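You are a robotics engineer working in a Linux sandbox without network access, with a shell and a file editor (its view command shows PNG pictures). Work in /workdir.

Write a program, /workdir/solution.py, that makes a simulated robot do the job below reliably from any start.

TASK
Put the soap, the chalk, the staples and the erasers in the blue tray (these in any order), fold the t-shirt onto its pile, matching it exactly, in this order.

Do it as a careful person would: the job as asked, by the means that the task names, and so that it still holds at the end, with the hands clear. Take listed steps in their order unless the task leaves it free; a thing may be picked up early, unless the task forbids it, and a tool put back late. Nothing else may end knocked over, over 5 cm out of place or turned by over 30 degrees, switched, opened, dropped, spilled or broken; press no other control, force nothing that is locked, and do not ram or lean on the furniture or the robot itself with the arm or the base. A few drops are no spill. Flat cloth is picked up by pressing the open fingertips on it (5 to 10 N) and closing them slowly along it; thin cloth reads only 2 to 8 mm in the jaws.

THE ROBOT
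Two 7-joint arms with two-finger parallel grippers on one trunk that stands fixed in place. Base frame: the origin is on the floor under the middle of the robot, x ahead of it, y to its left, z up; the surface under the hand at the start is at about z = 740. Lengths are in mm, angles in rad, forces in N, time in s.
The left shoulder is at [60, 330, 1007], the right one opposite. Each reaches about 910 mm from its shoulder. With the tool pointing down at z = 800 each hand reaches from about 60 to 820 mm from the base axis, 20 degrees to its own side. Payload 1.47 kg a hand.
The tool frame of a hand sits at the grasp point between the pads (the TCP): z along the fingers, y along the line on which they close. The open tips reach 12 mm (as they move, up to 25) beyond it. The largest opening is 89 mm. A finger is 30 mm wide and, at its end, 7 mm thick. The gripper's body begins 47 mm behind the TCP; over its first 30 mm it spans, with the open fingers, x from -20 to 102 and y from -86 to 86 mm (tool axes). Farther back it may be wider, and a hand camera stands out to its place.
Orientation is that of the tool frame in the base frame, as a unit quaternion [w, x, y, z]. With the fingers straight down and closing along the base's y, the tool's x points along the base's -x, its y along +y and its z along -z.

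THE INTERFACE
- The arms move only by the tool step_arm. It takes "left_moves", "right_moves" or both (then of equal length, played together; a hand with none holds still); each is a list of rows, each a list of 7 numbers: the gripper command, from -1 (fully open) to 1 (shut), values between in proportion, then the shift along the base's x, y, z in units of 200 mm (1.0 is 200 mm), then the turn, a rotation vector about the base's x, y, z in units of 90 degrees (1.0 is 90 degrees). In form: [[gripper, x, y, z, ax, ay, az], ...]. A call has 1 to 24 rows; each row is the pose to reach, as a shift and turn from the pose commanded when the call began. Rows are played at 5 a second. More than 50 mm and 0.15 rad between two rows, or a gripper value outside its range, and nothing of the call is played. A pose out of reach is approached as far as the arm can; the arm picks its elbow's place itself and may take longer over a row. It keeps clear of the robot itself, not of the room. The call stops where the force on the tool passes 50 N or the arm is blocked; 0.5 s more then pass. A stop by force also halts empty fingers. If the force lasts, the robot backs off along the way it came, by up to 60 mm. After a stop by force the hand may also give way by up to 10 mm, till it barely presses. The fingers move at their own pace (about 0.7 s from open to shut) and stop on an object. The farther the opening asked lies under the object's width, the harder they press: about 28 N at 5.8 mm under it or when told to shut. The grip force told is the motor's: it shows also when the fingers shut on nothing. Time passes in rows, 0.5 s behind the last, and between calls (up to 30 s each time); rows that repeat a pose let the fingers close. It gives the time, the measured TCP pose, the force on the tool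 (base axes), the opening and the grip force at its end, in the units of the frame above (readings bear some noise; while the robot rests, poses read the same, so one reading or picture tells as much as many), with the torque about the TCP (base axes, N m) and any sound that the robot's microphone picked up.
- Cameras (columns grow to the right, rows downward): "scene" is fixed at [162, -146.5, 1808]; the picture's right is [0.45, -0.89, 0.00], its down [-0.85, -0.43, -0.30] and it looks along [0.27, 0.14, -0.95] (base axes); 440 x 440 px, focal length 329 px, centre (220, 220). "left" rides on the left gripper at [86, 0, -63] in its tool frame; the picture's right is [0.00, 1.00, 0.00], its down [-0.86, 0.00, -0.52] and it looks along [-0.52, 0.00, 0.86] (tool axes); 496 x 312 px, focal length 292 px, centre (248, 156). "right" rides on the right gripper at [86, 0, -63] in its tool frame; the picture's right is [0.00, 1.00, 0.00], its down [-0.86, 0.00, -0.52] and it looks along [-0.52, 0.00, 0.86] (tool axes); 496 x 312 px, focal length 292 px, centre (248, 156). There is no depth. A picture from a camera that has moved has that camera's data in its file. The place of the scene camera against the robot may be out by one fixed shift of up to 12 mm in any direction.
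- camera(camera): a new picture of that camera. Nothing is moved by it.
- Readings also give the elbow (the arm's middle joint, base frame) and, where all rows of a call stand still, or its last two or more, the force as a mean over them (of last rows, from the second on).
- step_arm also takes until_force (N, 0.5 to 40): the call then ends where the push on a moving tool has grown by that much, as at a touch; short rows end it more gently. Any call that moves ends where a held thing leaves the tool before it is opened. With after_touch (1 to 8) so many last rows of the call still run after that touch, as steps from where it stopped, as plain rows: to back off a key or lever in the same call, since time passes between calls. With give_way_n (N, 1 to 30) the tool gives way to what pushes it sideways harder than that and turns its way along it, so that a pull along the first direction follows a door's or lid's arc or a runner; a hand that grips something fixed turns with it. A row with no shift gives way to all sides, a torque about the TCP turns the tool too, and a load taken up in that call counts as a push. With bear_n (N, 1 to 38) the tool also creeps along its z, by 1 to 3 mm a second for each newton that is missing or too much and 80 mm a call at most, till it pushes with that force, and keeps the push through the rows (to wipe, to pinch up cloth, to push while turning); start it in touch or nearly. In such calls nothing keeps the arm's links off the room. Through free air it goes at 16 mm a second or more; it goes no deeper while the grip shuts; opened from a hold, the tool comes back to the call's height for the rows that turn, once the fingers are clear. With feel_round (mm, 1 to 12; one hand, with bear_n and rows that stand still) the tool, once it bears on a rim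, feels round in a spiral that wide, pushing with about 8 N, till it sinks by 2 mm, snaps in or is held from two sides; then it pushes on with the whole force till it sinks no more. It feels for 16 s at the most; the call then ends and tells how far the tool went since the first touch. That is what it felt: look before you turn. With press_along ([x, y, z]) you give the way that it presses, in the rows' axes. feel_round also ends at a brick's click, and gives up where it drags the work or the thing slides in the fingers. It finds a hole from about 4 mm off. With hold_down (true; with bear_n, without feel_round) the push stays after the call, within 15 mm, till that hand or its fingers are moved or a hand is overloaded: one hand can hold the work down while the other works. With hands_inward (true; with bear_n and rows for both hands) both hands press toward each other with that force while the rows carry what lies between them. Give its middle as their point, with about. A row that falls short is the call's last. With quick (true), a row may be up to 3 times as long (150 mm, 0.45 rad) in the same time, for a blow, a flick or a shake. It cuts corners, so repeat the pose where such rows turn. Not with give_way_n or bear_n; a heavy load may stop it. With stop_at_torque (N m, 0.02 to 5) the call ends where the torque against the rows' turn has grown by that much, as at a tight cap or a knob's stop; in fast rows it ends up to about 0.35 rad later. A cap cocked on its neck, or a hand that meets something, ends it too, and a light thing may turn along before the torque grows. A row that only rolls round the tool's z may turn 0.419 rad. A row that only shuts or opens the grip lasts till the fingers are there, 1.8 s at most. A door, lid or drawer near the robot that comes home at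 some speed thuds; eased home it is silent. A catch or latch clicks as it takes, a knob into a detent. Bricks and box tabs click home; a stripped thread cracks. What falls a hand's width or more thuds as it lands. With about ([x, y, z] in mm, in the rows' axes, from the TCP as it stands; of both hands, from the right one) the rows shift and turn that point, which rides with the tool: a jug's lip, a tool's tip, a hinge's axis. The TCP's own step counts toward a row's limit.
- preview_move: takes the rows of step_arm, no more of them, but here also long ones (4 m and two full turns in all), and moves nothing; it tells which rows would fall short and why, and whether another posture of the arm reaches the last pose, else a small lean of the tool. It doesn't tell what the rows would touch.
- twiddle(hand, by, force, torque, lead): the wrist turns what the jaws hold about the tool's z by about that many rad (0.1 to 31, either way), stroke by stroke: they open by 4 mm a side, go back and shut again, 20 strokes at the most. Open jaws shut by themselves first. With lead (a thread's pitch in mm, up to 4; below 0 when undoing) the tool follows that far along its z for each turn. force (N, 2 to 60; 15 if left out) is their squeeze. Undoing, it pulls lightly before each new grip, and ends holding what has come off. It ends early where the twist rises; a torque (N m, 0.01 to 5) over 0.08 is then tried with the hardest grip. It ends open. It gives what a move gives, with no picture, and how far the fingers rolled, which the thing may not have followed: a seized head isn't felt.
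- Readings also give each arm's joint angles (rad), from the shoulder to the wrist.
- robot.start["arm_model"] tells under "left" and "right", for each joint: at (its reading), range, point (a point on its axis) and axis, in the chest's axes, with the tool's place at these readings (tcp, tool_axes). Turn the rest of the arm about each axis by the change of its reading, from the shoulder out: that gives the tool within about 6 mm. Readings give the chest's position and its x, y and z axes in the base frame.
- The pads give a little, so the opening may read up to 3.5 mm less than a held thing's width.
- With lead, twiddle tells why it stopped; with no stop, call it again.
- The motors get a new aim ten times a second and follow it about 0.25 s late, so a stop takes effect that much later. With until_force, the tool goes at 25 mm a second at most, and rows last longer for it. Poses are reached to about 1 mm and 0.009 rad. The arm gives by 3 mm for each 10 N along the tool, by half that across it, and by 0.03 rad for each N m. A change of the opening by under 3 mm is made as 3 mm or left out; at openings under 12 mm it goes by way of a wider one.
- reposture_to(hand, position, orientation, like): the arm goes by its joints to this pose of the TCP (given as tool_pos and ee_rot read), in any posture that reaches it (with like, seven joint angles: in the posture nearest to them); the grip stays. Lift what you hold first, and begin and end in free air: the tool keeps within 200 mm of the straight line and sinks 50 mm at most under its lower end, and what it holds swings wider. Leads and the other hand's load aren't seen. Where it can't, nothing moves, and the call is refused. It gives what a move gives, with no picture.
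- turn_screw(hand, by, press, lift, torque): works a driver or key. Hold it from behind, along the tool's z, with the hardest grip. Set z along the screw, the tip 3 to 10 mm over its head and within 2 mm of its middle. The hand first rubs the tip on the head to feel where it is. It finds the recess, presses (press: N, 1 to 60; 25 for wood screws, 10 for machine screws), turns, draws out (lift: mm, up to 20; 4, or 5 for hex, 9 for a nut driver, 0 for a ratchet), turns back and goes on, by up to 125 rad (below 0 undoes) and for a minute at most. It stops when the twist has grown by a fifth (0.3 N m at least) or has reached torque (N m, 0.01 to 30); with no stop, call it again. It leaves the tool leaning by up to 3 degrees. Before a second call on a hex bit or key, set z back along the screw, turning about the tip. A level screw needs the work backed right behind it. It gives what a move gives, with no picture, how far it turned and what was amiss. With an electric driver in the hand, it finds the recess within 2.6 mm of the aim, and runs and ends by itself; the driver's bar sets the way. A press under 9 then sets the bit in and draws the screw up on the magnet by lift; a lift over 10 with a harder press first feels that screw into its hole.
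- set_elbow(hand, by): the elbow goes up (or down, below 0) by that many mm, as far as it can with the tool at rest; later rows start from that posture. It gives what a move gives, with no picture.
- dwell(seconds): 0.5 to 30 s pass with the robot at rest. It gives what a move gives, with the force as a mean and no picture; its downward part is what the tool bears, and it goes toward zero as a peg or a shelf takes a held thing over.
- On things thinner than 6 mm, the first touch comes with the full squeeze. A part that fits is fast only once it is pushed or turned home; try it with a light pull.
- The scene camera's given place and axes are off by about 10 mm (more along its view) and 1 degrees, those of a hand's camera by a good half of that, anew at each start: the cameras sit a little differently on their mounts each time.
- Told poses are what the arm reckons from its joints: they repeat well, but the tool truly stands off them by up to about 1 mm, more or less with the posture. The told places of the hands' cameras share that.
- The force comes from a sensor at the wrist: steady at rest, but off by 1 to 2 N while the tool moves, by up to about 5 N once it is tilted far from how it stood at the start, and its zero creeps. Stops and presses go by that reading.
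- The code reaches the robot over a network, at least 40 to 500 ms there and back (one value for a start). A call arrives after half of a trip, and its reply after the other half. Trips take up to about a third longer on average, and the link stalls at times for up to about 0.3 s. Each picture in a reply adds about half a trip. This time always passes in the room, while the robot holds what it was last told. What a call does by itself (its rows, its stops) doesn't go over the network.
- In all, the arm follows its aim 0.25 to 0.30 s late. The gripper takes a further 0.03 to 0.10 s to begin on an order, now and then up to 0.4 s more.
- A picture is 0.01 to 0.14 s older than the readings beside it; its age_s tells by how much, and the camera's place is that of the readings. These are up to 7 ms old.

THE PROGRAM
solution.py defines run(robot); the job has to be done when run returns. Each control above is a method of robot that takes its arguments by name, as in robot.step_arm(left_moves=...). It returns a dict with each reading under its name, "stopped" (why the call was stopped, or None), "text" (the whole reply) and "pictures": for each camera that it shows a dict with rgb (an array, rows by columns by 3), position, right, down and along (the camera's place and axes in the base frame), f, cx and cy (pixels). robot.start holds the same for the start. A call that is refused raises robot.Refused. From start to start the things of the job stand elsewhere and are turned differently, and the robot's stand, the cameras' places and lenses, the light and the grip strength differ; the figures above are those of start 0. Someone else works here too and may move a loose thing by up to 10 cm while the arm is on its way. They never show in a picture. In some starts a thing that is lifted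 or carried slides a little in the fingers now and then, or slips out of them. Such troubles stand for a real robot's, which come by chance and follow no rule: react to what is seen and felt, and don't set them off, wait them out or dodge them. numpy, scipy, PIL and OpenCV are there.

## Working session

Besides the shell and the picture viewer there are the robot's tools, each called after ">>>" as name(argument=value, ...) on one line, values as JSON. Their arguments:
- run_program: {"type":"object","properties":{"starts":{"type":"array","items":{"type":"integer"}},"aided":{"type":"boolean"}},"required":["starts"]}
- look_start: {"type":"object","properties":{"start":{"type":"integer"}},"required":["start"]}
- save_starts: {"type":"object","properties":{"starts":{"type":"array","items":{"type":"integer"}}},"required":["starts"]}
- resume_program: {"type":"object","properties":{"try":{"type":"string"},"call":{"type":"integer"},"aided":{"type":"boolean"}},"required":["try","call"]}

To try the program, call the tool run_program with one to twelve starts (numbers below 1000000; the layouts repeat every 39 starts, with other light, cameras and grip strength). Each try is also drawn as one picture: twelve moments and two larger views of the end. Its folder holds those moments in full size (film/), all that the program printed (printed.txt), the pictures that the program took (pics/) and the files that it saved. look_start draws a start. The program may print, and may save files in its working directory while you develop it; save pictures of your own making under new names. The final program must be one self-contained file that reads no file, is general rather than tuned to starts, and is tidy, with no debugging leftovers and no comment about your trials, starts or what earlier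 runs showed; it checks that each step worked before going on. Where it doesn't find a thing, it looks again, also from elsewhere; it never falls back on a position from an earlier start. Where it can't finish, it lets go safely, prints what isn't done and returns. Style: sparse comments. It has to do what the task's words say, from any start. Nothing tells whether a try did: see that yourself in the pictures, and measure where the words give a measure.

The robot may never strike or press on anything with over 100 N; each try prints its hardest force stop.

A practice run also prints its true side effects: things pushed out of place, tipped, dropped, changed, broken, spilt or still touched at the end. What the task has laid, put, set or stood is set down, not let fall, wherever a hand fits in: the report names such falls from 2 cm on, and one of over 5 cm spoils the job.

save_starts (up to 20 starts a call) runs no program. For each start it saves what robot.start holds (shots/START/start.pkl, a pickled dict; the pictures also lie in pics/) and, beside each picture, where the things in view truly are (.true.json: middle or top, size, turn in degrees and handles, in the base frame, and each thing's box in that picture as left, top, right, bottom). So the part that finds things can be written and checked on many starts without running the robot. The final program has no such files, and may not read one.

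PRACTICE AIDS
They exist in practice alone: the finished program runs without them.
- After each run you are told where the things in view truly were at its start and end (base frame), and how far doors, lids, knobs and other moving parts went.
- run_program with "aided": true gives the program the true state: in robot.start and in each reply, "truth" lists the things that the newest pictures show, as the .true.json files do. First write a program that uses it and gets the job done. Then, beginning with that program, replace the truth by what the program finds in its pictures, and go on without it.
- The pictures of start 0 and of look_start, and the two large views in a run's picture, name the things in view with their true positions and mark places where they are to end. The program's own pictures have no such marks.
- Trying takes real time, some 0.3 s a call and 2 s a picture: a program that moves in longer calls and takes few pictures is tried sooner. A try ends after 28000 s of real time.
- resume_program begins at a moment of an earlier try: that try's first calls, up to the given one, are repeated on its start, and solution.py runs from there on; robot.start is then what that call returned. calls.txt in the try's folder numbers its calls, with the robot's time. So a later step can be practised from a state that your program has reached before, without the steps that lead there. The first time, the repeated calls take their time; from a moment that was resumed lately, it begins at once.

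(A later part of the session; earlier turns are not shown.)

```bash
cd /workdir; cat src/g_hold.py src/h_spread.py src/i_fold.py
```

```text
# ---------------------------------------------------------------- handling cloth

def work_centre(bench):
    """The middle of the free table between the tray and the pile."""
    right = bench.tray.corners()[:, 1].max()
    left = bench.pile.corners()[:, 1].min()
    return np.array([max(bench.edge, 260) + 250, (left + right) / 2])


def look_at_shirt(bench):
    home = work_centre(bench)
    centre, shirt = home, None
    for z, shift in ((1320, (-60, -200)), (1380, (-60, 200)), (1380, (150, 0))):
        view = TopView(bench.look_down(centre, z), centre, 420)
        seen = find_shirt(view, bench.pile)
        if seen and not view.is_cut(seen.cloth):
            return seen
        shirt = seen or shirt
        centre = (seen.points.min(0) + seen.points.max(0)) / 2 - [40, 0] if seen else home + shift
    if not shirt:
        raise Failed("the t-shirt is not to be seen")
    return shirt


def is_free(bench, xy, yaw, width):
    """Whether open fingers can come down on the table here."""
    pads = cuboid(xy, yaw, (30, width + 16, 0), TABLE)
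    pads = np.vstack([pads[:4], (pads[:4] + np.roll(pads[:4], 1, 0)) / 2])
    clear = [(abs(thing.local(pads)) - np.array(thing.size[:2]) / 2).max(1).min() > margin
             for thing, margin in ((bench.tray, 6), (bench.pile, 12))]
    return all(clear) and pads[:, 0].min() > bench.edge - 8


def pinch(bench, grasps, width, force=7, z=TABLE + 6):
    """Presses the open fingertips on the cloth and shuts them. A grasp is (xy, yaw, tilt)."""
    arms, routes = bench.arms, {}
    for hand, (xy, yaw, tilt) in grasps.items():
        turn, goal, now = orient(yaw, tilt), at(xy, z + 15 * abs(np.sin(tilt))), arms.tip(hand)
        halfway = upright(hand, at((now[:2] + xy) / 2, max(900, (now[2] + 820) / 2)), yaw / 2)
        routes[hand] = [halfway, (goal - turn.apply([0, 0, 70]), turn, width), (goal,)]
    if arms.go(routes):
        arms.grip(grasps, 0, bear_n=force)
        if holds(arms, grasps):
            return True
    let_go(arms, grasps)
    return False


def holds(arms, hands):
    return all(arms.opening(hand) > 0.9 for hand in hands)


def let_go(arms, hands, gap=28, away=(0, 0)):
    """Opens low over the table and draws the fingers off the cloth."""
    high = [h for h in hands if arms.tip(h)[2] > PILE_TOP + 60]
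    if high and holds(arms, high[:1]) | holds(arms, high[-1:]):
        arms.go({h: [upright(h, at(arms.tip(h), PILE_TOP + 40), angle(arms.turn[h].apply([1, 0, 0])))] for h in high})
    arms.grip(hands, gap)
    arms.go({h: [(arms.tip(h) + at(away, 25),), (arms.tip(h) + at(away, 75),)] for h in hands})


def carry_one(arms, keys, **options):
    """Moves the left hand through keys (x, y, z, yaw)."""
    route = [upright("left", key[:3], key[3]) for key in subdivide(keys, [130, 130, 130, 0.8])]
    return arms.go({"left": route}, **options) and holds(arms, ["left"])


class Span:
    """Cloth held between both hands. Its pose is (x, y, z, line, length), line from the right hand to the left."""

    def __init__(self, bench, grasps):
        self.arms = bench.arms
        left, right = grasps["left"][0], grasps["right"][0]
        line = np.pi / 2 + wrap(angle(left - right) - np.pi / 2)
        self.twist = {h: grasps[h][1] - line for h in HANDS}
        self.pose = np.array([*(left + right) / 2, TABLE + 6, line, norm(left - right)])

    @classmethod
    def take(cls, bench, pairs, last_line, width=44, freedom=1.0):
        """Pinches the best of the (left, right) pairs of spots; a spot is (xy, the way the fingers close)."""
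        plans = []
        for pair in pairs:
            line = np.pi / 2 + wrap(angle(pair[0][0] - pair[1][0]) - np.pi / 2)
            length = norm(pair[0][0] - pair[1][0])
            if not -0.9 < line < 3.2:
                continue
            options = {h: cls.grasps(bench, h, spot, line, last_line, width, freedom) for h, spot in zip(HANDS, pair)}
            for cost_l, inward_l, left in options["left"]:
                for cost_r, inward_r, right in options["right"]:
                    crowding = (inward_l + inward_r) * 105 + 90 - length
                    if crowding < 20:
                        cost = cost_l + cost_r + 0.3 * abs(line - 1.7) + max(crowding + 60, 0) / 100
                        plans.append((cost, {"left": left, "right": right}))
        if not plans:
            return None
        grasps = min(plans, key=lambda plan: plan[0])[1]
        return cls(bench, grasps) if pinch(bench, grasps, width) else None

    @staticmethod
    def grasps(bench, hand, spot, line, last_line, width, freedom):
        """The ways to pinch a spot, as (cost, how far the camera points at the other hand, grasp)."""
        xy, closing = spot
        ways = []
        for quarter in (-1, 1):
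            wish = bearing(hand, xy) + wrap(angle(closing) + quarter * np.pi / 2 - bearing(hand, xy))
            grasp = level_grasp(hand, at(xy, TABLE + 5), wish, freedom)
            if not grasp or not is_free(bench, xy, grasp[0], width):
                continue
            yaw, tilt = grasp
            roll = max(abs(yaw - bearing(hand, xy)), abs(yaw + last_line - line - bearing(hand, work_centre(bench))))
            if roll < 2.5:
                cost = abs(yaw - wish) + 1.2 * abs(tilt) + 0.15 * roll ** 2
                ways.append((cost, max(-SIDE[hand] * np.cos(yaw - line), 0), (xy, yaw, tilt)))
        return ways

    def carry(self, keys, **options):
        rows = subdivide([self.pose, *keys], [120, 120, 120, 0.4, 200])
        routes = {h: [upright(h, at(row[:2] + SIDE[h] * unit(row[3]) * row[4] / 2, row[2]), self.twist[h] + row[3])
                      for row in rows] for h in HANDS}
        self.pose = rows[-1]
        done = self.arms.go(routes, **options)
        return (done or "until_force" in options) and holds(self.arms, HANDS)

    def tighten(self, most):
        """Moves the hands apart until the cloth pulls."""
        held = self.carry([[*self.pose[:4], most]], until_force=3)
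        self.pose[4] = norm(self.arms.tip("left") - self.arms.tip("right"))
        return held

    def hang_and_lay(self, start, end, lines, drop, length):
        """Lifts the cloth clear, then trails it from start to end, so that it comes to lie smooth."""
        here, way = self.pose, hat(end - start)
        top, slack = TABLE + drop + 35, min(length, here[4]) - 5
        lifted = [[*(here[:2] + start) / 2, (TABLE + top) / 2 + 45, (here[3] + lines[0]) / 2, slack],
                  [*start, top, lines[0], slack]]
        done = self.carry(lifted, pause=1) and self.tighten(length)
        taut = self.pose[4]
        laid = [[*start + 30 * way, top - 55, lines[0], taut],
                [*end - 100 * way, TABLE + 55, lines[1], taut],
                [*end, TABLE + 14, lines[1], taut]]
        done = done and self.carry(laid, step=40)
        let_go(self.arms, HANDS, away=10 * way)
        return done


# ---------------------------------------------------------------- spreading the shirt

DIAGONAL = 455  # a hem corner is at least this far from the opposite sleeve
SHIRT_LENGTH = 400
NEAREST_HOLD = 270


def rim_spot(shirt, i, inset=15):
    i %= len(shirt.rim)
    return shirt.rim[i] - inset * shirt.normal[i], shirt.normal[i]


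def tip_spot(shirt, i, inset=15):
    tip = shirt.rim[i]
    way = hat(tip - shirt.rim[np.linalg.norm(shirt.rim - tip, axis=1) < 60].mean(0))
    return tip - inset * way, way


def farthest_lay(bench, near, heading, length, limit):
    """The farthest point on a ray at which both hands still reach, holding a span across it."""
    across = nearest_half_turn(heading + np.pi / 2, np.pi / 2)
    point = np.array(near, float)
    while point[0] < bench.edge + 540 and all(radius(h, point + SIDE[h] * unit(across) * length / 2) < limit for h in HANDS):
        point += 5 * unit(heading)
    return point


def draw_out(bench, shirt, tip):
    """Hangs the shirt from one tip and trails it across the table. Returns where that tip was laid."""
    arms, centre = bench.arms, work_centre(bench)
    for i in np.argsort(np.linalg.norm(shirt.rim - shirt.rim[tip], axis=1))[::10]:
        xy, way = tip_spot(shirt, i)
        grasp = level_grasp("left", at(xy, TABLE + 5), nearest_half_turn(angle(way) + np.pi / 2, bearing("left", xy)), 1.5)
        if grasp and is_free(bench, xy, grasp[0], 44):
            break
    else:
        raise Failed("the t-shirt is out of reach")
    if not pinch(bench, {"left": (xy, *grasp)}, 44):
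        return None
    start, end = centre + [-200, -130], centre + [250, 170]
    way, yaw = hat(end - start), grasp[0]
    hung = carry_one(arms, [[*arms.tip("left"), yaw], [*(xy + start) / 2, 1050, yaw], [*start, 1290, 0]], pause=2)
    laid = hung and carry_one(arms, [[*start, 1290, 0], [*start + 40 * way, 1220, 0],
                                     [*end - 90 * way, TABLE + 70, 0], [*end, TABLE + 20, 0]])
    let_go(arms, ["left"], gap=40)
    return end if laid else None


def lay_by_diagonal(bench, shirt, attempt):
    """What hangs lowest from one corner is the opposite corner; laid by both, the shirt shows its collar."""
    ends = np.array([shirt.rim @ unit(a) for a in np.arange(12) * np.pi / 6]).argmax(1)
    ends = ends[np.argsort(-np.linalg.norm(shirt.rim[ends] - shirt.centre, axis=1))]
    low = int(ends[0 if attempt < 2 else 3 * attempt % 8])
    for _ in range(3):
        laid = draw_out(bench, shirt, low)
        shirt = look_at_shirt(bench)
        held = shirt.farthest(shirt.centre) if laid is None else int(np.argmax(shirt.rim @ hat(laid - shirt.centre)))
        low = held if laid is None else shirt.farthest(shirt.rim[held])
        length = norm(shirt.rim[low] - shirt.rim[held])
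        if length > DIAGONAL:
            break
    if length < DIAGONAL - 40:
        return
    spots = tip_spot(shirt, held), tip_spot(shirt, low)
    span = Span.take(bench, [spots, spots[::-1]], 2.0, freedom=1.5)
    if span:
        end = work_centre(bench) + [55, 0]
        start = np.array([max(end[0] - 310, NEAREST_HOLD), end[1] - 70])
        span.hang_and_lay(start, end, (1.65, 2.05), 260, length - 10)


def lay_lengthwise(bench, spots, length, away):
    """Lays the shirt held by two spots of one end, that end away from the robot or toward it."""
    centre = work_centre(bench)
    slant = -0.15 if away else -0.35
    line = slant + np.pi / 2
    span = Span.take(bench, [spots, spots[::-1]], line)
    if not span:
        return None
    near_x = NEAREST_HOLD + (0 if away else max(bench.edge - 190, 40))
    near = np.array([near_x, centre[1] + (near_x - centre[0] - 40) * np.tan(slant)])
    far = farthest_lay(bench, near, slant, length, 835 if away else 855)
    start, end = (near, far) if away else (far, near)
    return hat(end - start) if span.hang_and_lay(start, end, (line, line), SHIRT_LENGTH, length) else None


def hem_spots(shirt, down):
    """Two spots just inside the corners at the end of the shirt that points along down."""
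    corners = [shirt.rim[np.argmax(shirt.rim @ (down + 0.8 * s * perp(down)))] for s in (1, -1)]
    if not 215 < norm(corners[0] - corners[1]) < 335:
        return None
    across = hat(corners[1] - corners[0])
    out = perp(across) * np.sign(perp(across) @ down)
    return tuple((shirt.end_of(corner + 26 * s * across - 40 * out, out) - 15 * out, out) for corner, s in zip(corners, (1, -1)))


class Body:
    """The middle line of a shirt that lies open and face up: from the hem, by up, to the neck."""

    def __init__(self, shirt):
        sun, up = shirt.mark
        i, self.collar_error = shirt.collar()
        neck = shirt.rim[i]
        if self.collar_error > 2.0 or hat(neck - sun) @ up < 0.8:
            self.collar_error, neck = np.inf, shirt.end_of(sun, up)
        for _ in range(3):
            along, aside = shirt.frame(neck, up)
            bands = [aside[abs(along + d) < 8] for d in (250, 290, 330)]
            bands = [b for b in bands if len(b)] or [aside]
            middle = np.median([(b.min() + b.max()) / 2 for b in bands])
            up = hat(290 * up - middle * perp(up))
        self.width = np.median([np.ptp(b) for b in bands])
        self.neck, self.up, self.hem = neck, up, shirt.end_of(neck, -up)
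        self.length = norm(self.neck - self.hem)
        self.sun_aside = (sun - neck) @ perp(up)

    def is_flat(self):
        return 265 < self.width < 335 and self.length > 350 and abs(self.sun_aside) < 30


def spread(bench):
    """Returns the outline and the body of the shirt, lying open and face up."""
    failures = 0
    for _ in range(12):
        shirt = look_at_shirt(bench)
        i, unlike = shirt.collar()
        down = None
        if unlike < 1.7 and shirt.area > 55000:
            down = lay_lengthwise(bench, (rim_spot(shirt, i + 50), rim_spot(shirt, i - 50)), 205, away=True)
            if down is not None:
                shirt = look_at_shirt(bench)
                spots = hem_spots(shirt, -down)
                if spots and lay_lengthwise(bench, spots, 265, away=not shirt.face_up) is not None:
                    shirt = look_at_shirt(bench)
                    body = shirt.mark and Body(shirt)
                    if body and body.is_flat():
                        return shirt, body
                continue
            shirt = look_at_shirt(bench)
        lay_by_diagonal(bench, shirt, failures)
        failures += 1
    raise Failed("the t-shirt would not lie flat")


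# ---------------------------------------------------------------- folding

HALF_WIDTH = 95
TUNE = dict(line=40, half=60, lift=150)


def line_spots(shirt, through, way, inset=18):
    """The spots at both ends of a fold line: ahead on it, then behind."""
    return tuple((shirt.end_of(through, s * way) - s * inset * way, perp(way)) for s in (1, -1))


def fold_far_side(bench, shirt, body):
    """Hangs the shirt from one fold line and lays it with that side and its sleeve underneath."""
    middle = (body.neck + body.hem) / 2
    pairs = [line_spots(shirt, middle - HALF_WIDTH * perp(way), way) for way in (body.up, -body.up)]
    span = Span.take(bench, pairs, np.pi / 2, TUNE["line"], freedom=0.3)
    if not span:
        return False
    end = work_centre(bench) + [max(bench.edge, 300) + 350 - work_centre(bench)[0], 0]
    start = np.array([max(end[0] - 420, NEAREST_HOLD), end[1]])
    return span.hang_and_lay(start, end, (np.pi / 2, np.pi / 2), 325, span.pose[4] + 20)


def straight_edge(shirt, outward):
    """A point on the long edge that faces outward, and the way along it, to the left."""
    rim = shirt.rim[shirt.normal @ outward > 0.85]
    across, along = rim @ outward, rim @ perp(outward)
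    fit = least_squares(lambda q: q[0] + q[1] * (along - along.mean()) - across, [np.median(across), 0.0],
                        loss="soft_l1", f_scale=2.0).x
    return fit[0] * outward + along.mean() * perp(outward), hat(perp(outward) + fit[1] * outward)


def fold_near_side(bench, shirt):
    """Stands the middle panel up on the first fold and lays it back over the second side."""
    edge, way = straight_edge(shirt, np.array([1.0, 0]))
    inward = -perp(way)
    panel = 2 * HALF_WIDTH - 4
    span = Span.take(bench, [line_spots(shirt, edge - panel * inward, way)], angle(way), TUNE["line"], freedom=0.3)
    if not span:
        return False
    base, line, length = span.pose[:2], span.pose[3], span.pose[4]
    reach = TUNE["lift"]

    def key(forward, height):
        return [*base + forward * inward, TABLE + height, line, length]

    done = span.carry([key(reach * (1 - np.cos(a)), 6 + reach * np.sin(a)) for a in (0.4, 0.8, 1.2, 1.45)], step=35)
    done = done and span.tighten(length + 15)
    length = span.pose[4]
    done = done and span.carry([key(0.45 * reach, 50), key(0, 14)], step=25)
    let_go(bench.arms, HANDS, away=-10 * inward)
    return done


def stack(bench, shirt):
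    """Lifts the strip by its middle, so that it folds in half, and lays it on the pile."""
    arms = bench.arms
    edge, way = straight_edge(shirt, np.array([1.0, 0]))
    other, back = straight_edge(shirt, np.array([-1.0, 0]))
    up = hat(way - back)
    up *= np.sign(up @ shirt.mark[1])
    middle = (edge + other) / 2
    xy = middle + up * (np.percentile(shirt.frame(middle, up)[0], 99.8) - FOLDED[0] - 8)
    yaw = nearest_half_turn(angle(up) + np.pi / 2, 0)
    bench.pile = pile = bench.search(find_pile, bench.pile.centre - [40, 0], 1200) or bench.pile
    if not pinch(bench, {"left": (xy, yaw, 0)}, TUNE["half"], force=8, z=TABLE + 12):
        return False
    last_yaw = yaw + wrap(pile.yaw - angle(up))
    near = pile.centre - pile.axis * (FOLDED[0] / 2 - TUNE["half"] / 2 + 5)

    def key(forward, height):
        return [*near + forward * pile.axis, PILE_TOP + height, last_yaw]

    done = carry_one(arms, [[*arms.tip("left"), yaw], [*xy + 15 * up, PILE_TOP + 235, yaw]], step=30, pause=2)
    done = done and carry_one(arms, [[*arms.tip("left"), yaw], key(235, 235)], step=35, pause=3)
    done = done and carry_one(arms, [key(235, 235), key(215, 195), key(60, 45), key(0, 16)], step=22)
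    let_go(arms, ["left"], gap=34, away=-10 * pile.axis)
    return done
```

```bash
cd /workdir; cat dev/instr.py dev/state.py dev/common.py dev/run1.py dev/build.sh dev/bx.sh dev/vis.py dev/m.py
```

```text
import time,pickle,sys
T0=time.time(); DEV={}
def log(*a):
    with open("log.txt","a") as f: print("[%.0f|%.0f]"%(time.time()-T0,DEV["a"].state["time"] if DEV else 0),*a,file=f)
def instrument(bench):
    A=bench.arms; DEV.update(a=A,n=0,tag="survey"); G=globals(); robot=A.robot
    np.set_printoptions(precision=2,suppress=True)
    def picture(hand):
        if A.state["time"]>DEV.get("cap",520): raise Failed("dev cap")
        r=robot.camera(camera=hand); p=r["pictures"][hand]; DEV["n"]+=1
        pickle.dump({"pic":remount(p,bench.mount[hand]),"raw":p,"truth":r.get("truth"),"pile":bench.pile and (bench.pile.centre,bench.pile.yaw)},open("s%03d_%s_%s.pkl"%(DEV["n"],hand,DEV["tag"]),"wb"))
        for x in r.get("truth") or []:
            if x["name"]=="teal t-shirt" and DEV["tag"] in("far","near","stack"): log("  truth",x["corners"],x["top_z"],x["neck"])
        return p
    A.picture=picture
    def status(): return " ".join("%s:%s F%s o%s"%(h[0],np.round(A.tip(h)).astype(int).tolist(),A.state[h+"_contact_force"],A.opening(h)) for h in HANDS if A.gap[h]<5)
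    play=A.play
    def played(rows,options):
        ok=play(rows,options)
        if not ok and not ("until_force" in options and "reach" not in A.state["text"] and len(rows)==2): log("  STOP",A.state["stopped"],[l[:160] for l in A.state["text"].split("\n") if "reach" in l],[(h[0],np.round(A.tip(h)).tolist(),A.state[h+"_joint angles"]) for h in rows])
        if "bear_n" in options or ("until_force" in options and len(rows)==2): log("  ",list(options)[0][:4],status())
        return ok
    A.play=played
    def wrapf(name,tag):
        f=G[name]
        def g(*a,**k):
            t=tag(*a,**k) if callable(tag) else tag
            old=DEV["tag"]; 
            if name!="lay_by_diagonal": DEV["tag"]=t
            r=f(*a,**k); DEV["tag"]=t; log(t,"->",r if not hasattr(r,"centre") else r.centre); return r
        G[name]=g
    for name,tag in dict(stow_box=lambda b,n,*a:n,draw_out="long",lay_by_diagonal="diag",lay_lengthwise=lambda b,s,l,away:("shoulders" if l<230 else "hemaway" if away else "hemto"),fold_far_side="far",fold_near_side="near",stack="stack").items():
        if name in G: wrapf(name,tag)
STATES={392:dict(mount=[-5.55,-4.68,-5.67,-.0016,.007,.0068],edge=288,pile=(527,552,0.087),tray=(544,-137,0)),
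        413:dict(mount=[-11.81,-3.81,-8.47,-.0098,.0167,-.0003],edge=188,pile=(400,462,-0.054),tray=(420,-223,.05)),
        438:dict(mount=[-17.5,3.1,-5.62,.0085,.0002,.0028],edge=188,pile=(436,671,0),tray=(434,-36,.04))}
def solid(x,y,yaw,size,foot):
    s=Solid.__new__(Solid); s.centre=np.array([x,y],float); s.yaw=yaw; s.axis=unit(yaw); s.size=size; s.foot=foot; return s
def setup(robot):
    bench=Bench(robot); instrument(bench); DEV["cap"]=5000
    S=STATES[min(STATES,key=lambda t:abs(t-robot.start["time"]))]
    bench.mount["left"]=np.array(S["mount"],float); bench.edge=S["edge"]
    bench.pile=solid(*S["pile"],(233,189,15),PILE_TOP-22); bench.tray=solid(*S["tray"],TRAY,TABLE)
    return bench
def snap(bench,hand,tag):
    DEV["tag"]=tag; return bench.picture(hand)
def aim(bench,hand,target,eye):
    """hand's camera at eye looking at target"""
    d=hat(np.array(target,float)-eye); yaw=angle(d); el=np.arccos(-d[2])
    turn=orient(yaw,el+CAMERA_TILT)
    bench.arms.go({hand:[(np.array(eye,float)-turn.apply(CAMERA),turn,89)]})
def strip_frame(shirt):
    edge, way = straight_edge(shirt, np.array([1.0, 0]))
    other, back = straight_edge(shirt, np.array([-1.0, 0]))
    up = hat(way - back); up *= np.sign(up @ shirt.mark[1])
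    middle = (edge + other) / 2
    top = middle + up * np.percentile(shirt.frame(middle, up)[0], 99.8)
    return top, up, abs((edge-other)@perp(up))
def half_span(bench,shirt,width=50,length=229):
    top,up,w=strip_frame(shirt); mid=top-up*(length+5); way=perp(up)
    log("strip",top,up,w)
    far,near=mid+way*(w/2-17),mid-way*(w/2-17); yaw=angle(way)
    grasps={"left":(far,yaw,0),"right":(near,yaw,0)}
    for _ in range(2):
        if pinch(bench,grasps,width,force=8,z=TABLE+10): return Span(bench,grasps)
    raise Failed("pinch")
def packet_rect(bench,shirt):
    c,(w,h),a=cv2.minAreaRect(shirt.points.astype(np.float32)); log("packet",np.round(c),round(w),round(h),round(a),"fill",shirt.area/w/h)
    return np.array(c),(w,h),np.radians(a)
def finish(bench,tag="stack"):
    DEV["tag"]=tag
    bench.look_down(bench.pile.centre,1200)
    aim(bench,"left",at(bench.pile.centre,790),at(bench.pile.centre+[-130,-260],960)); bench.picture("left")
def leaned(hand,tip,yaw,lean):
    turn=orient(yaw,lean)
    axis=at(perp(unit(bearing(hand,tip))),0)
    for t in np.arange(0,1.2,0.02):
        q=Rot.from_rotvec(-t*axis)*turn
        if in_reach(hand,tip,q): break
    return np.array(tip,float),q
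class LSpan(Span):
    lean={"left":0,"right":0.45}
    def carry(self, keys, **options):
        rows = subdivide([self.pose, *keys], [120, 120, 120, 0.4, 200])
        routes = {h: [leaned(h, at(row[:2] + SIDE[h] * unit(row[3]) * row[4] / 2, row[2]), self.twist[h] + row[3], self.lean[h])
                      for row in rows] for h in HANDS}
        self.pose = rows[-1]
        done = self.arms.go(routes, **options)
        return (done or "until_force" in options) and holds(self.arms, HANDS)
def half_span(bench,shirt,width=50,length=229):
    top,up,w=strip_frame(shirt); mid=top-up*(length+5); way=perp(up)
    log("strip",top,up,w)
    far,near=mid+way*(w/2-17),mid-way*(w/2-17); yaw=angle(way)
    grasps={"left":(far,yaw,0),"right":(near+6*way,yaw,0.45)}
    for _ in range(2):
        if pinch(bench,grasps,width,force=8,z=TABLE+10): return LSpan(bench,grasps)
    raise Failed("pinch")
def truths(robot,tag,cam="scene"):
    r=robot.camera(camera=cam)
    log(tag,[(x["name"][:8],x["centre"],x.get("yaw")) for x in r["truth"] if "fold" in x["name"] or "pile board" in x["name"]])
def drag_board(bench,p,yaw,q,yaw2,force=15):
    A=bench.arms
    A.go({"left":[upright("left",at((A.tip("left")[:2]+p)/2,950),0),(at(p,830),orient(yaw+np.pi*0),89),(at(p,TABLE+2),)]})
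    A.go({"left":[(at(p,TABLE+2),)]},bear_n=force)
    ok=A.go({"left":[(at(q,A.tip("left")[2]),orient(yaw2))]},step=16,bear_n=force); log("drag",ok,A.tip("left"),A.state["left_contact_force"])
    A.go({"left":[(A.tip("left")+[-6,0,15],),(at(A.tip("left")-[15,0,0],880),)]})
def run(robot):
    bench = Bench(robot); instrument(bench)
    k=int(abs(robot.start["left_tool_pos"][0]*10))
    TUNE.update(line=(36,48)[k%2],half=(50,74)[k//2%2]); log(TUNE)
    try:
        bench.survey(); log("mount",bench.mount["left"].round(3),"edge",bench.edge,"pile",bench.pile.centre,bench.pile.yaw,"tray",bench.tray.centre,bench.tray.yaw)
        log("missing",stow_boxes(bench))
        shirt,body=spread(bench); log(vars(body))
        if fold_far_side(bench,shirt,body):
            if fold_near_side(bench,look_at_shirt(bench)):
                stack(bench,look_at_shirt(bench))
                bench.look_down(bench.pile.centre,1200)
                A=bench.arms; P=bench.pile
                A.go({"left":[(at(P.centre-[0,300],900),orient(1.57,1.2))]}); A.picture("left")
                for a,b in ((-80,0),(-80,60),(-80,-60),(0,0)):
                    q=P.centre+a*P.axis+b*perp(P.axis)
                    A.go({"left":[(at(q,870),orient(0),0)]}); A.go({"left":[(at(q,795),)]},until_force=10); log("pat",A.tip("left")); A.rise(["left"],870)
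                bench.look_down(bench.pile.centre,1200)
    except Exception:
        import traceback; log(traceback.format_exc())
cd /workdir; cat src/[a-i]_*.py dev/instr.py $1 > solution.py; python3 -m py_compile solution.py
cd /workdir; cat src/[a-i]_*.py dev/instr.py dev/state.py dev/common.py $1 > solution.py; python3 -m py_compile solution.py
import numpy as np, cv2, pickle
def project(p,P):
    d=np.asarray(P,float)-p["position"]; z=d@p["along"]
    return np.stack([p["cx"]+p["f"]*(d@p["right"])/z,p["cy"]+p["f"]*(d@p["down"])/z],-1)
def ortho(p,c,half=300,z=745,mm=1.0):
    n=int(2*half/mm); i=(np.arange(n)+.5)*mm-half
    X,Y=np.meshgrid(c[0]-i,c[1]-i,indexing="ij")
    uv=project(p,np.stack([X,Y,np.full_like(X,z)],-1)).astype(np.float32)-0.5
    return cv2.remap(p["rgb"],uv[...,0],uv[...,1],cv2.INTER_CUBIC)
def load(f): return pickle.load(open(f,"rb"))
def tshirt(d):
    for x in d["truth"] or []:
        if x["name"]=="teal t-shirt": return x
if __name__=="__main__":
    import sys
    out,mm,cols=sys.argv[1],float(sys.argv[2]),int(sys.argv[3]); ims=[]
    for f in sys.argv[4:]:
        d=load(f); p=d["pic"]; c=p["position"]+p["along"]*(745-p["position"][2])/p["along"][2]
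        im=ortho(p,c,mm=mm)[:,:,::-1].copy(); S=tshirt(d)
        if S:
            for k,q in enumerate(S["own_corners"]+[S["neck"]]):
                u=(int((c[1]-q[1]+300)/mm),int((c[0]-q[0]+300)/mm)); cv2.circle(im,u,3,(0,0,255),-1); cv2.putText(im,"0123N"[k],(u[0]+4,u[1]),0,.5,(0,255,255),1)
        cv2.putText(im,f.split("start")[-1][:-4]+" %d,%d"%(c[0],c[1]),(3,14),0,.45,(255,255,255),1); ims.append(im)
    ims+=[np.zeros_like(ims[0])]*(-len(ims)%cols)
    cv2.imwrite(out,np.vstack([np.hstack(ims[i:i+cols]) for i in range(0,len(ims),cols)]))
import sys,glob,pickle,numpy as np,cv2
# m.py out scale cols files...
out,sc,cols=sys.argv[1],float(sys.argv[2]),int(sys.argv[3])
ims=[]
for f in sys.argv[4:]:
    im=pickle.load(open(f,'rb'))['pic']['rgb'][:,:,::-1].copy() if f.endswith('pkl') else cv2.imread(f)
    im=cv2.resize(im,None,fx=sc,fy=sc,interpolation=cv2.INTER_CUBIC if sc>1 else cv2.INTER_AREA)
    cv2.putText(im,f.split('/')[-1][:-4],(3,14),0,0.45,(0,255,255),1)
    ims.append(im)
w=max(i.shape[1] for i in ims)
rows=[]
for k in range(0,len(ims),cols):
    r=ims[k:k+cols]; h=max(i.shape[0] for i in r)
    R=np.zeros((h,w*cols,3),np.uint8)
    for j,i in enumerate(r): R[:i.shape[0],j*w:j*w+i.shape[1]]=i
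    rows.append(R)
cv2.imwrite(out,np.vstack(rows))
```

View /workdir/start0/pics/000_scene.png

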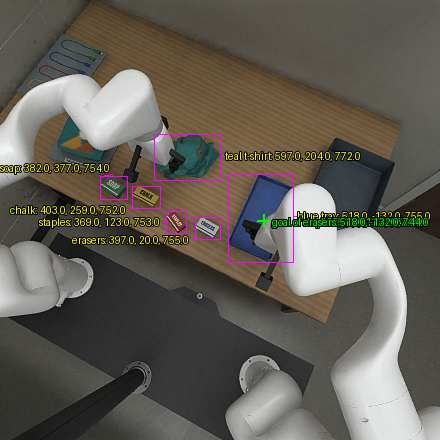

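```bash
cd /workdir; ls runs/010_start23 runs/010_start23/* | head -80; cat runs/010_start23/log.txt | cut -c1-260; ls v | tail -40
```

```text
runs/010_start23/calls.txt
runs/010_start23/film.png
runs/010_start23/log.txt
runs/010_start23/printed.txt
runs/010_start23/s001_left_survey.pkl
runs/010_start23/s002_left_survey.pkl
runs/010_start23/s003_left_survey.pkl
runs/010_start23/s004_left_survey.pkl
runs/010_start23/s005_left_survey.pkl
runs/010_start23/s006_left_survey.pkl
runs/010_start23/s007_left_soap.pkl
runs/010_start23/s008_left_soap.pkl
runs/010_start23/s009_left_chalk.pkl
runs/010_start23/s010_left_chalk.pkl
runs/010_start23/s011_right_staples.pkl
runs/010_start23/s012_right_staples.pkl
runs/010_start23/s013_right_erasers.pkl
runs/010_start23/s014_right_erasers.pkl
runs/010_start23/s015_left_erasers.pkl
runs/010_start23/s016_left_erasers.pkl
runs/010_start23/s017_left_long.pkl
runs/010_start23/s018_left_long.pkl
runs/010_start23/s019_left_diag.pkl
runs/010_start23/s020_left_shoulders.pkl
runs/010_start23/s021_left_shoulders.pkl
runs/010_start23/s022_left_shoulders.pkl
runs/010_start23/s023_left_shoulders.pkl
runs/010_start23/s024_left_shoulders.pkl
runs/010_start23/s025_left_shoulders.pkl
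runs/010_start23/s026_left_long.pkl
runs/010_start23/s027_left_long.pkl
runs/010_start23/s028_left_diag.pkl
runs/010_start23/s029_left_shoulders.pkl
runs/010_start23/s030_left_shoulders.pkl
runs/010_start23/s031_left_hemaway.pkl
runs/010_start23/s032_left_hemaway.pkl
runs/010_start23/s033_left_far.pkl
runs/010_start23/s034_left_near.pkl
runs/010_start23/s035_left_stack.pkl
runs/010_start23/s036_left_stack.pkl
runs/010_start23/s037_left_stack.pkl
runs/010_start23/s038_left_stack.pkl
runs/010_start23/solution.py

runs/010_start23:
calls.txt
film
film.png
log.txt
pics
printed.txt
s001_left_survey.pkl
s002_left_survey.pkl
s003_left_survey.pkl
s004_left_survey.pkl
s005_left_survey.pkl
s006_left_survey.pkl
s007_left_soap.pkl
s008_left_soap.pkl
s009_left_chalk.pkl
s010_left_chalk.pkl
s011_right_staples.pkl
s012_right_staples.pkl
s013_right_erasers.pkl
s014_right_erasers.pkl
s015_left_erasers.pkl
s016_left_erasers.pkl
s017_left_long.pkl
s018_left_long.pkl
s019_left_diag.pkl
s020_left_shoulders.pkl
s021_left_shoulders.pkl
s022_left_shoulders.pkl
s023_left_shoulders.pkl
s024_left_shoulders.pkl
s025_left_shoulders.pkl
s026_left_long.pkl
s027_left_long.pkl
s028_left_diag.pkl
s029_left_shoulders.pkl
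[0|0] {'line': 36, 'half': 74, 'lift': 150}
[33|25] mount [-5.55 -4.68 -5.67 -0.    0.01  0.01] edge 288.0594561184863 pile [525.94 552.93] 0.10651928807807276 tray [ 544.16 -136.76] -0.005683347786898274
[62|49]   STOP stopped in row 1 (left hand): the force on the tool changed by as much as was asked; the commanded pose now lies on the row's line, as far along as the tool got [] [('l', [452.0, -135.0, 751.0], [1.363, 0.813, -0.627, 1.597, 0.569, 0.916, -1.049
[65|52] soap -> [ 452.12 -135.65]
[85|69]   STOP stopped in row 1 (left hand): the force on the tool changed by as much as was asked; the commanded pose now lies on the row's line, as far along as the tool got [] [('l', [514.0, -137.0, 752.0], [1.208, 0.944, -0.604, 1.344, 0.565, 1.023, -1.072
[88|72] chalk -> [ 514.12 -136.18]
[120|93]   STOP stopped in row 1 (right hand): the force on the tool changed by as much as was asked; the commanded pose now lies on the row's line, as far along as the tool got [] [('r', [570.0, -136.0, 755.0], [0.761, 0.56, -0.431, 1.913, 0.335, 0.744, -1.42
[123|96] staples -> [ 570.11 -136.66]
[144|113]   STOP stopped in row 1 (right hand): the force on the tool changed by as much as was asked; the commanded pose now lies on the row's line, as far along as the tool got [] [('r', [627.0, -137.0, 754.0], [0.679, 0.717, -0.426, 1.656, 0.37, 0.85, -1.46
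[147|116] erasers -> [ 628.11 -137.16]
[152|120] missing []
[193|128]    bear l:[683, 157, 751] F[-0.2, 0.6, 7.5] o3.3
[467|141] long -> [788.06 363.2 ]
[501|150]    bear l:[478, 164, 743] F[0.5, 1.0, 7.1] o3.3
[618|162] long -> [788.06 363.2 ]
[654|171]    bear l:[806, 359, 749] F[-0.9, 0.3, 6.7] o3.6 r:[502, 52, 743] F[-0.5, -0.6, 7.1] o2.4
[707|176]    unti l:[265, 347, 1030] F[0.3, -0.4, 0.7] o3.6 r:[300, -102, 1030] F[0.5, 0.5, -0.2] o2.4
[765|183] diag -> None
[801|194]    bear l:[390, 59, 744] F[0.0, 0.4, 5.7] o2.1 r:[541, -17, 742] F[-1.4, -0.5, 7.8] o2.4
[867|199]    unti l:[285, 338, 1173] F[0.0, -2.9, 0.4] o2.1 r:[254, 141, 1171] F[0.8, 2.7, -0.7] o2.4
[968|208] shoulders -> [ 0.99 -0.15]
[988|218] shoulders -> None
[1024|230]    bear l:[447, 118, 744] F[-0.6, 0.2, 7.7] o2.7
[1134|243] long -> [788.06 363.2 ]
[1166|251]    bear l:[414, 180, 746] F[0.7, 0.6, 6.7] o4.5
[1299|264] long -> [788.06 363.2 ]
[1336|273]    bear l:[801, 364, 746] F[0.0, 0.3, 6.6] o3.9 r:[416, 179, 744] F[-0.2, -0.8, 7.2] o2.4
[1387|279]    unti l:[264, 346, 1030] F[0.9, -1.1, 0.7] o3.9 r:[300, -101, 1030] F[0.4, 1.0, -0.4] o2.4
[1461|287] diag -> None
[1501|301]    bear l:[452, 296, 745] F[-0.9, -0.2, 7.0] o3.3 r:[425, 128, 745] F[-0.4, -0.5, 6.0] o3.3
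[1542|306]    unti l:[283, 331, 1172] F[0.6, -2.5, 0.5] o3.3 r:[255, 146, 1171] F[0.5, 2.8, -0.1] o3.3
[1607|314] shoulders -> [ 0.99 -0.15]
[1642|330]    bear l:[502, 304, 745] F[-0.9, 0.1, 6.6] o3.3 r:[457, 120, 744] F[-0.7, -1.2, 7.6] o3.6
[1686|336]    unti l:[285, 346, 1172] F[0.5, -2.6, 0.6] o3.3 r:[252, 133, 1171] F[0.4, 3.1, 0.0] o3.6
[1746|343] hemaway -> [ 0.99 -0.15]
[1757|349] {'collar_error': 0.4712518898168752, 'width': np.float64(292.2145223388835), 'neck': array([463.1 , 225.13]), 'up': array([-0.98,  0.2 ]), 'hem': array([855.95, 146.66]), 'length': 400.60993571260644, 'sun_aside': np.float64(-4.548159711211283)}
[1806|357]    bear l:[834, 58, 751] F[-0.5, 1.2, 6.9] o2.7 r:[480, 121, 743] F[0.5, 2.2, 6.0] o3.6
[1862|364]    unti l:[266, 378, 1091] F[0.9, -0.4, 0.3] o2.7 r:[268, 8, 1099] F[0.1, 0.8, -0.4] o3.3
[1914|370] far -> True
[1919|374]   truth [[371.0, 356.0, 753.0], [313.0, 47.0, 741.0], [643.0, -17.0, 754.0], [670.0, 371.0, 753.0]] 774.0 [552.0, -40.0, 742.0]
[1945|380]    bear l:[482, 355, 744] F[0.9, 0.7, 6.2] o3.3 r:[492, -31, 743] F[0.3, 0.1, 6.7] o3.6
[1997|384]    unti l:[610, 367, 892] F[1.0, -0.6, 0.6] o3.3 r:[620, -38, 891] F[-0.3, 1.0, 0.2] o3.3
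[2059|389] near -> True
[2064|392]   truth [[466.0, 375.0, 750.0], [485.0, -50.0, 755.0], [656.0, 6.0, 752.0], [651.0, 377.0, 748.0]] 772.0 [542.0, -42.0, 742.0]
[2069|396]   truth [[466.0, 375.0, 750.0], [485.0, -50.0, 755.0], [656.0, 6.0, 752.0], [651.0, 377.0, 748.0]] 772.0 [542.0, -42.0, 742.0]
[2107|404]    bear l:[568, 190, 745] F[1.3, 0.7, 8.5] o6.9
[2249|419] stack -> True
[2254|422]   truth [[444.0, 650.0, 802.0], [437.0, 454.0, 806.0], [651.0, 480.0, 804.0], [585.0, 661.0, 796.0]] 837.0 [644.0, 536.0, 791.0]
[2259|426]   truth [[444.0, 650.0, 802.0], [437.0, 454.0, 806.0], [651.0, 480.0, 804.0], [585.0, 661.0, 796.0]] 837.0 [644.0, 536.0, 791.0]
[2290|434]   STOP stopped in row 2 (left hand): the force on the tool changed by as much as was asked; the commanded pose now lies on the row's line, as far along as the tool got [] [('l', [445.0, 545.0, 797.0], [-0.817, 0.15, 0.309, 2.335, -0.08, 0.667, -0.44
[2290|434] pat [445.2  544.75 796.6 ]
[2327|441] pat [440.35 605.6  795.1 ]
[2368|448]   STOP stopped in row 2 (left hand): the force on the tool changed by as much as was asked; the commanded pose now lies on the row's line, as far along as the tool got [] [('l', [453.0, 486.0, 801.0], [-0.691, 0.084, 0.311, 2.405, -0.033, 0.653, -0.
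[2368|448] pat [453.44 485.6  800.8 ]
[2416|455]   STOP stopped in row 2 (left hand): the force on the tool changed by as much as was asked; the commanded pose now lies on the row's line, as far along as the tool got [] [('l', [525.0, 554.0, 800.0], [-0.67, 0.351, 0.236, 2.037, -0.12, 0.768, -0.36
[2416|455] pat [524.65 553.55 800.3 ]
[2434|459]   truth [[438.0, 649.0, 801.0], [434.0, 453.0, 799.0], [663.0, 492.0, 809.0], [585.0, 661.0, 795.0]] 834.0 [645.0, 536.0, 791.0]
a.png
b.png
c.png
outlines.pk
scene0.png
scene10.png
scene20.png
scene30.png
```

```bash
cd /workdir; python3 dev/vis.py v/a.png 1.3 3 runs/010_start23/s03[2-7]*.pkl; python3 dev/m.py v/b.png 1.5 2 runs/010_start23/s001*.pkl runs/010_start23/s003*.pkl runs/010_start23/s036*.pkl runs/010_start23/s038*.pkl
```

```text
(no output)
```

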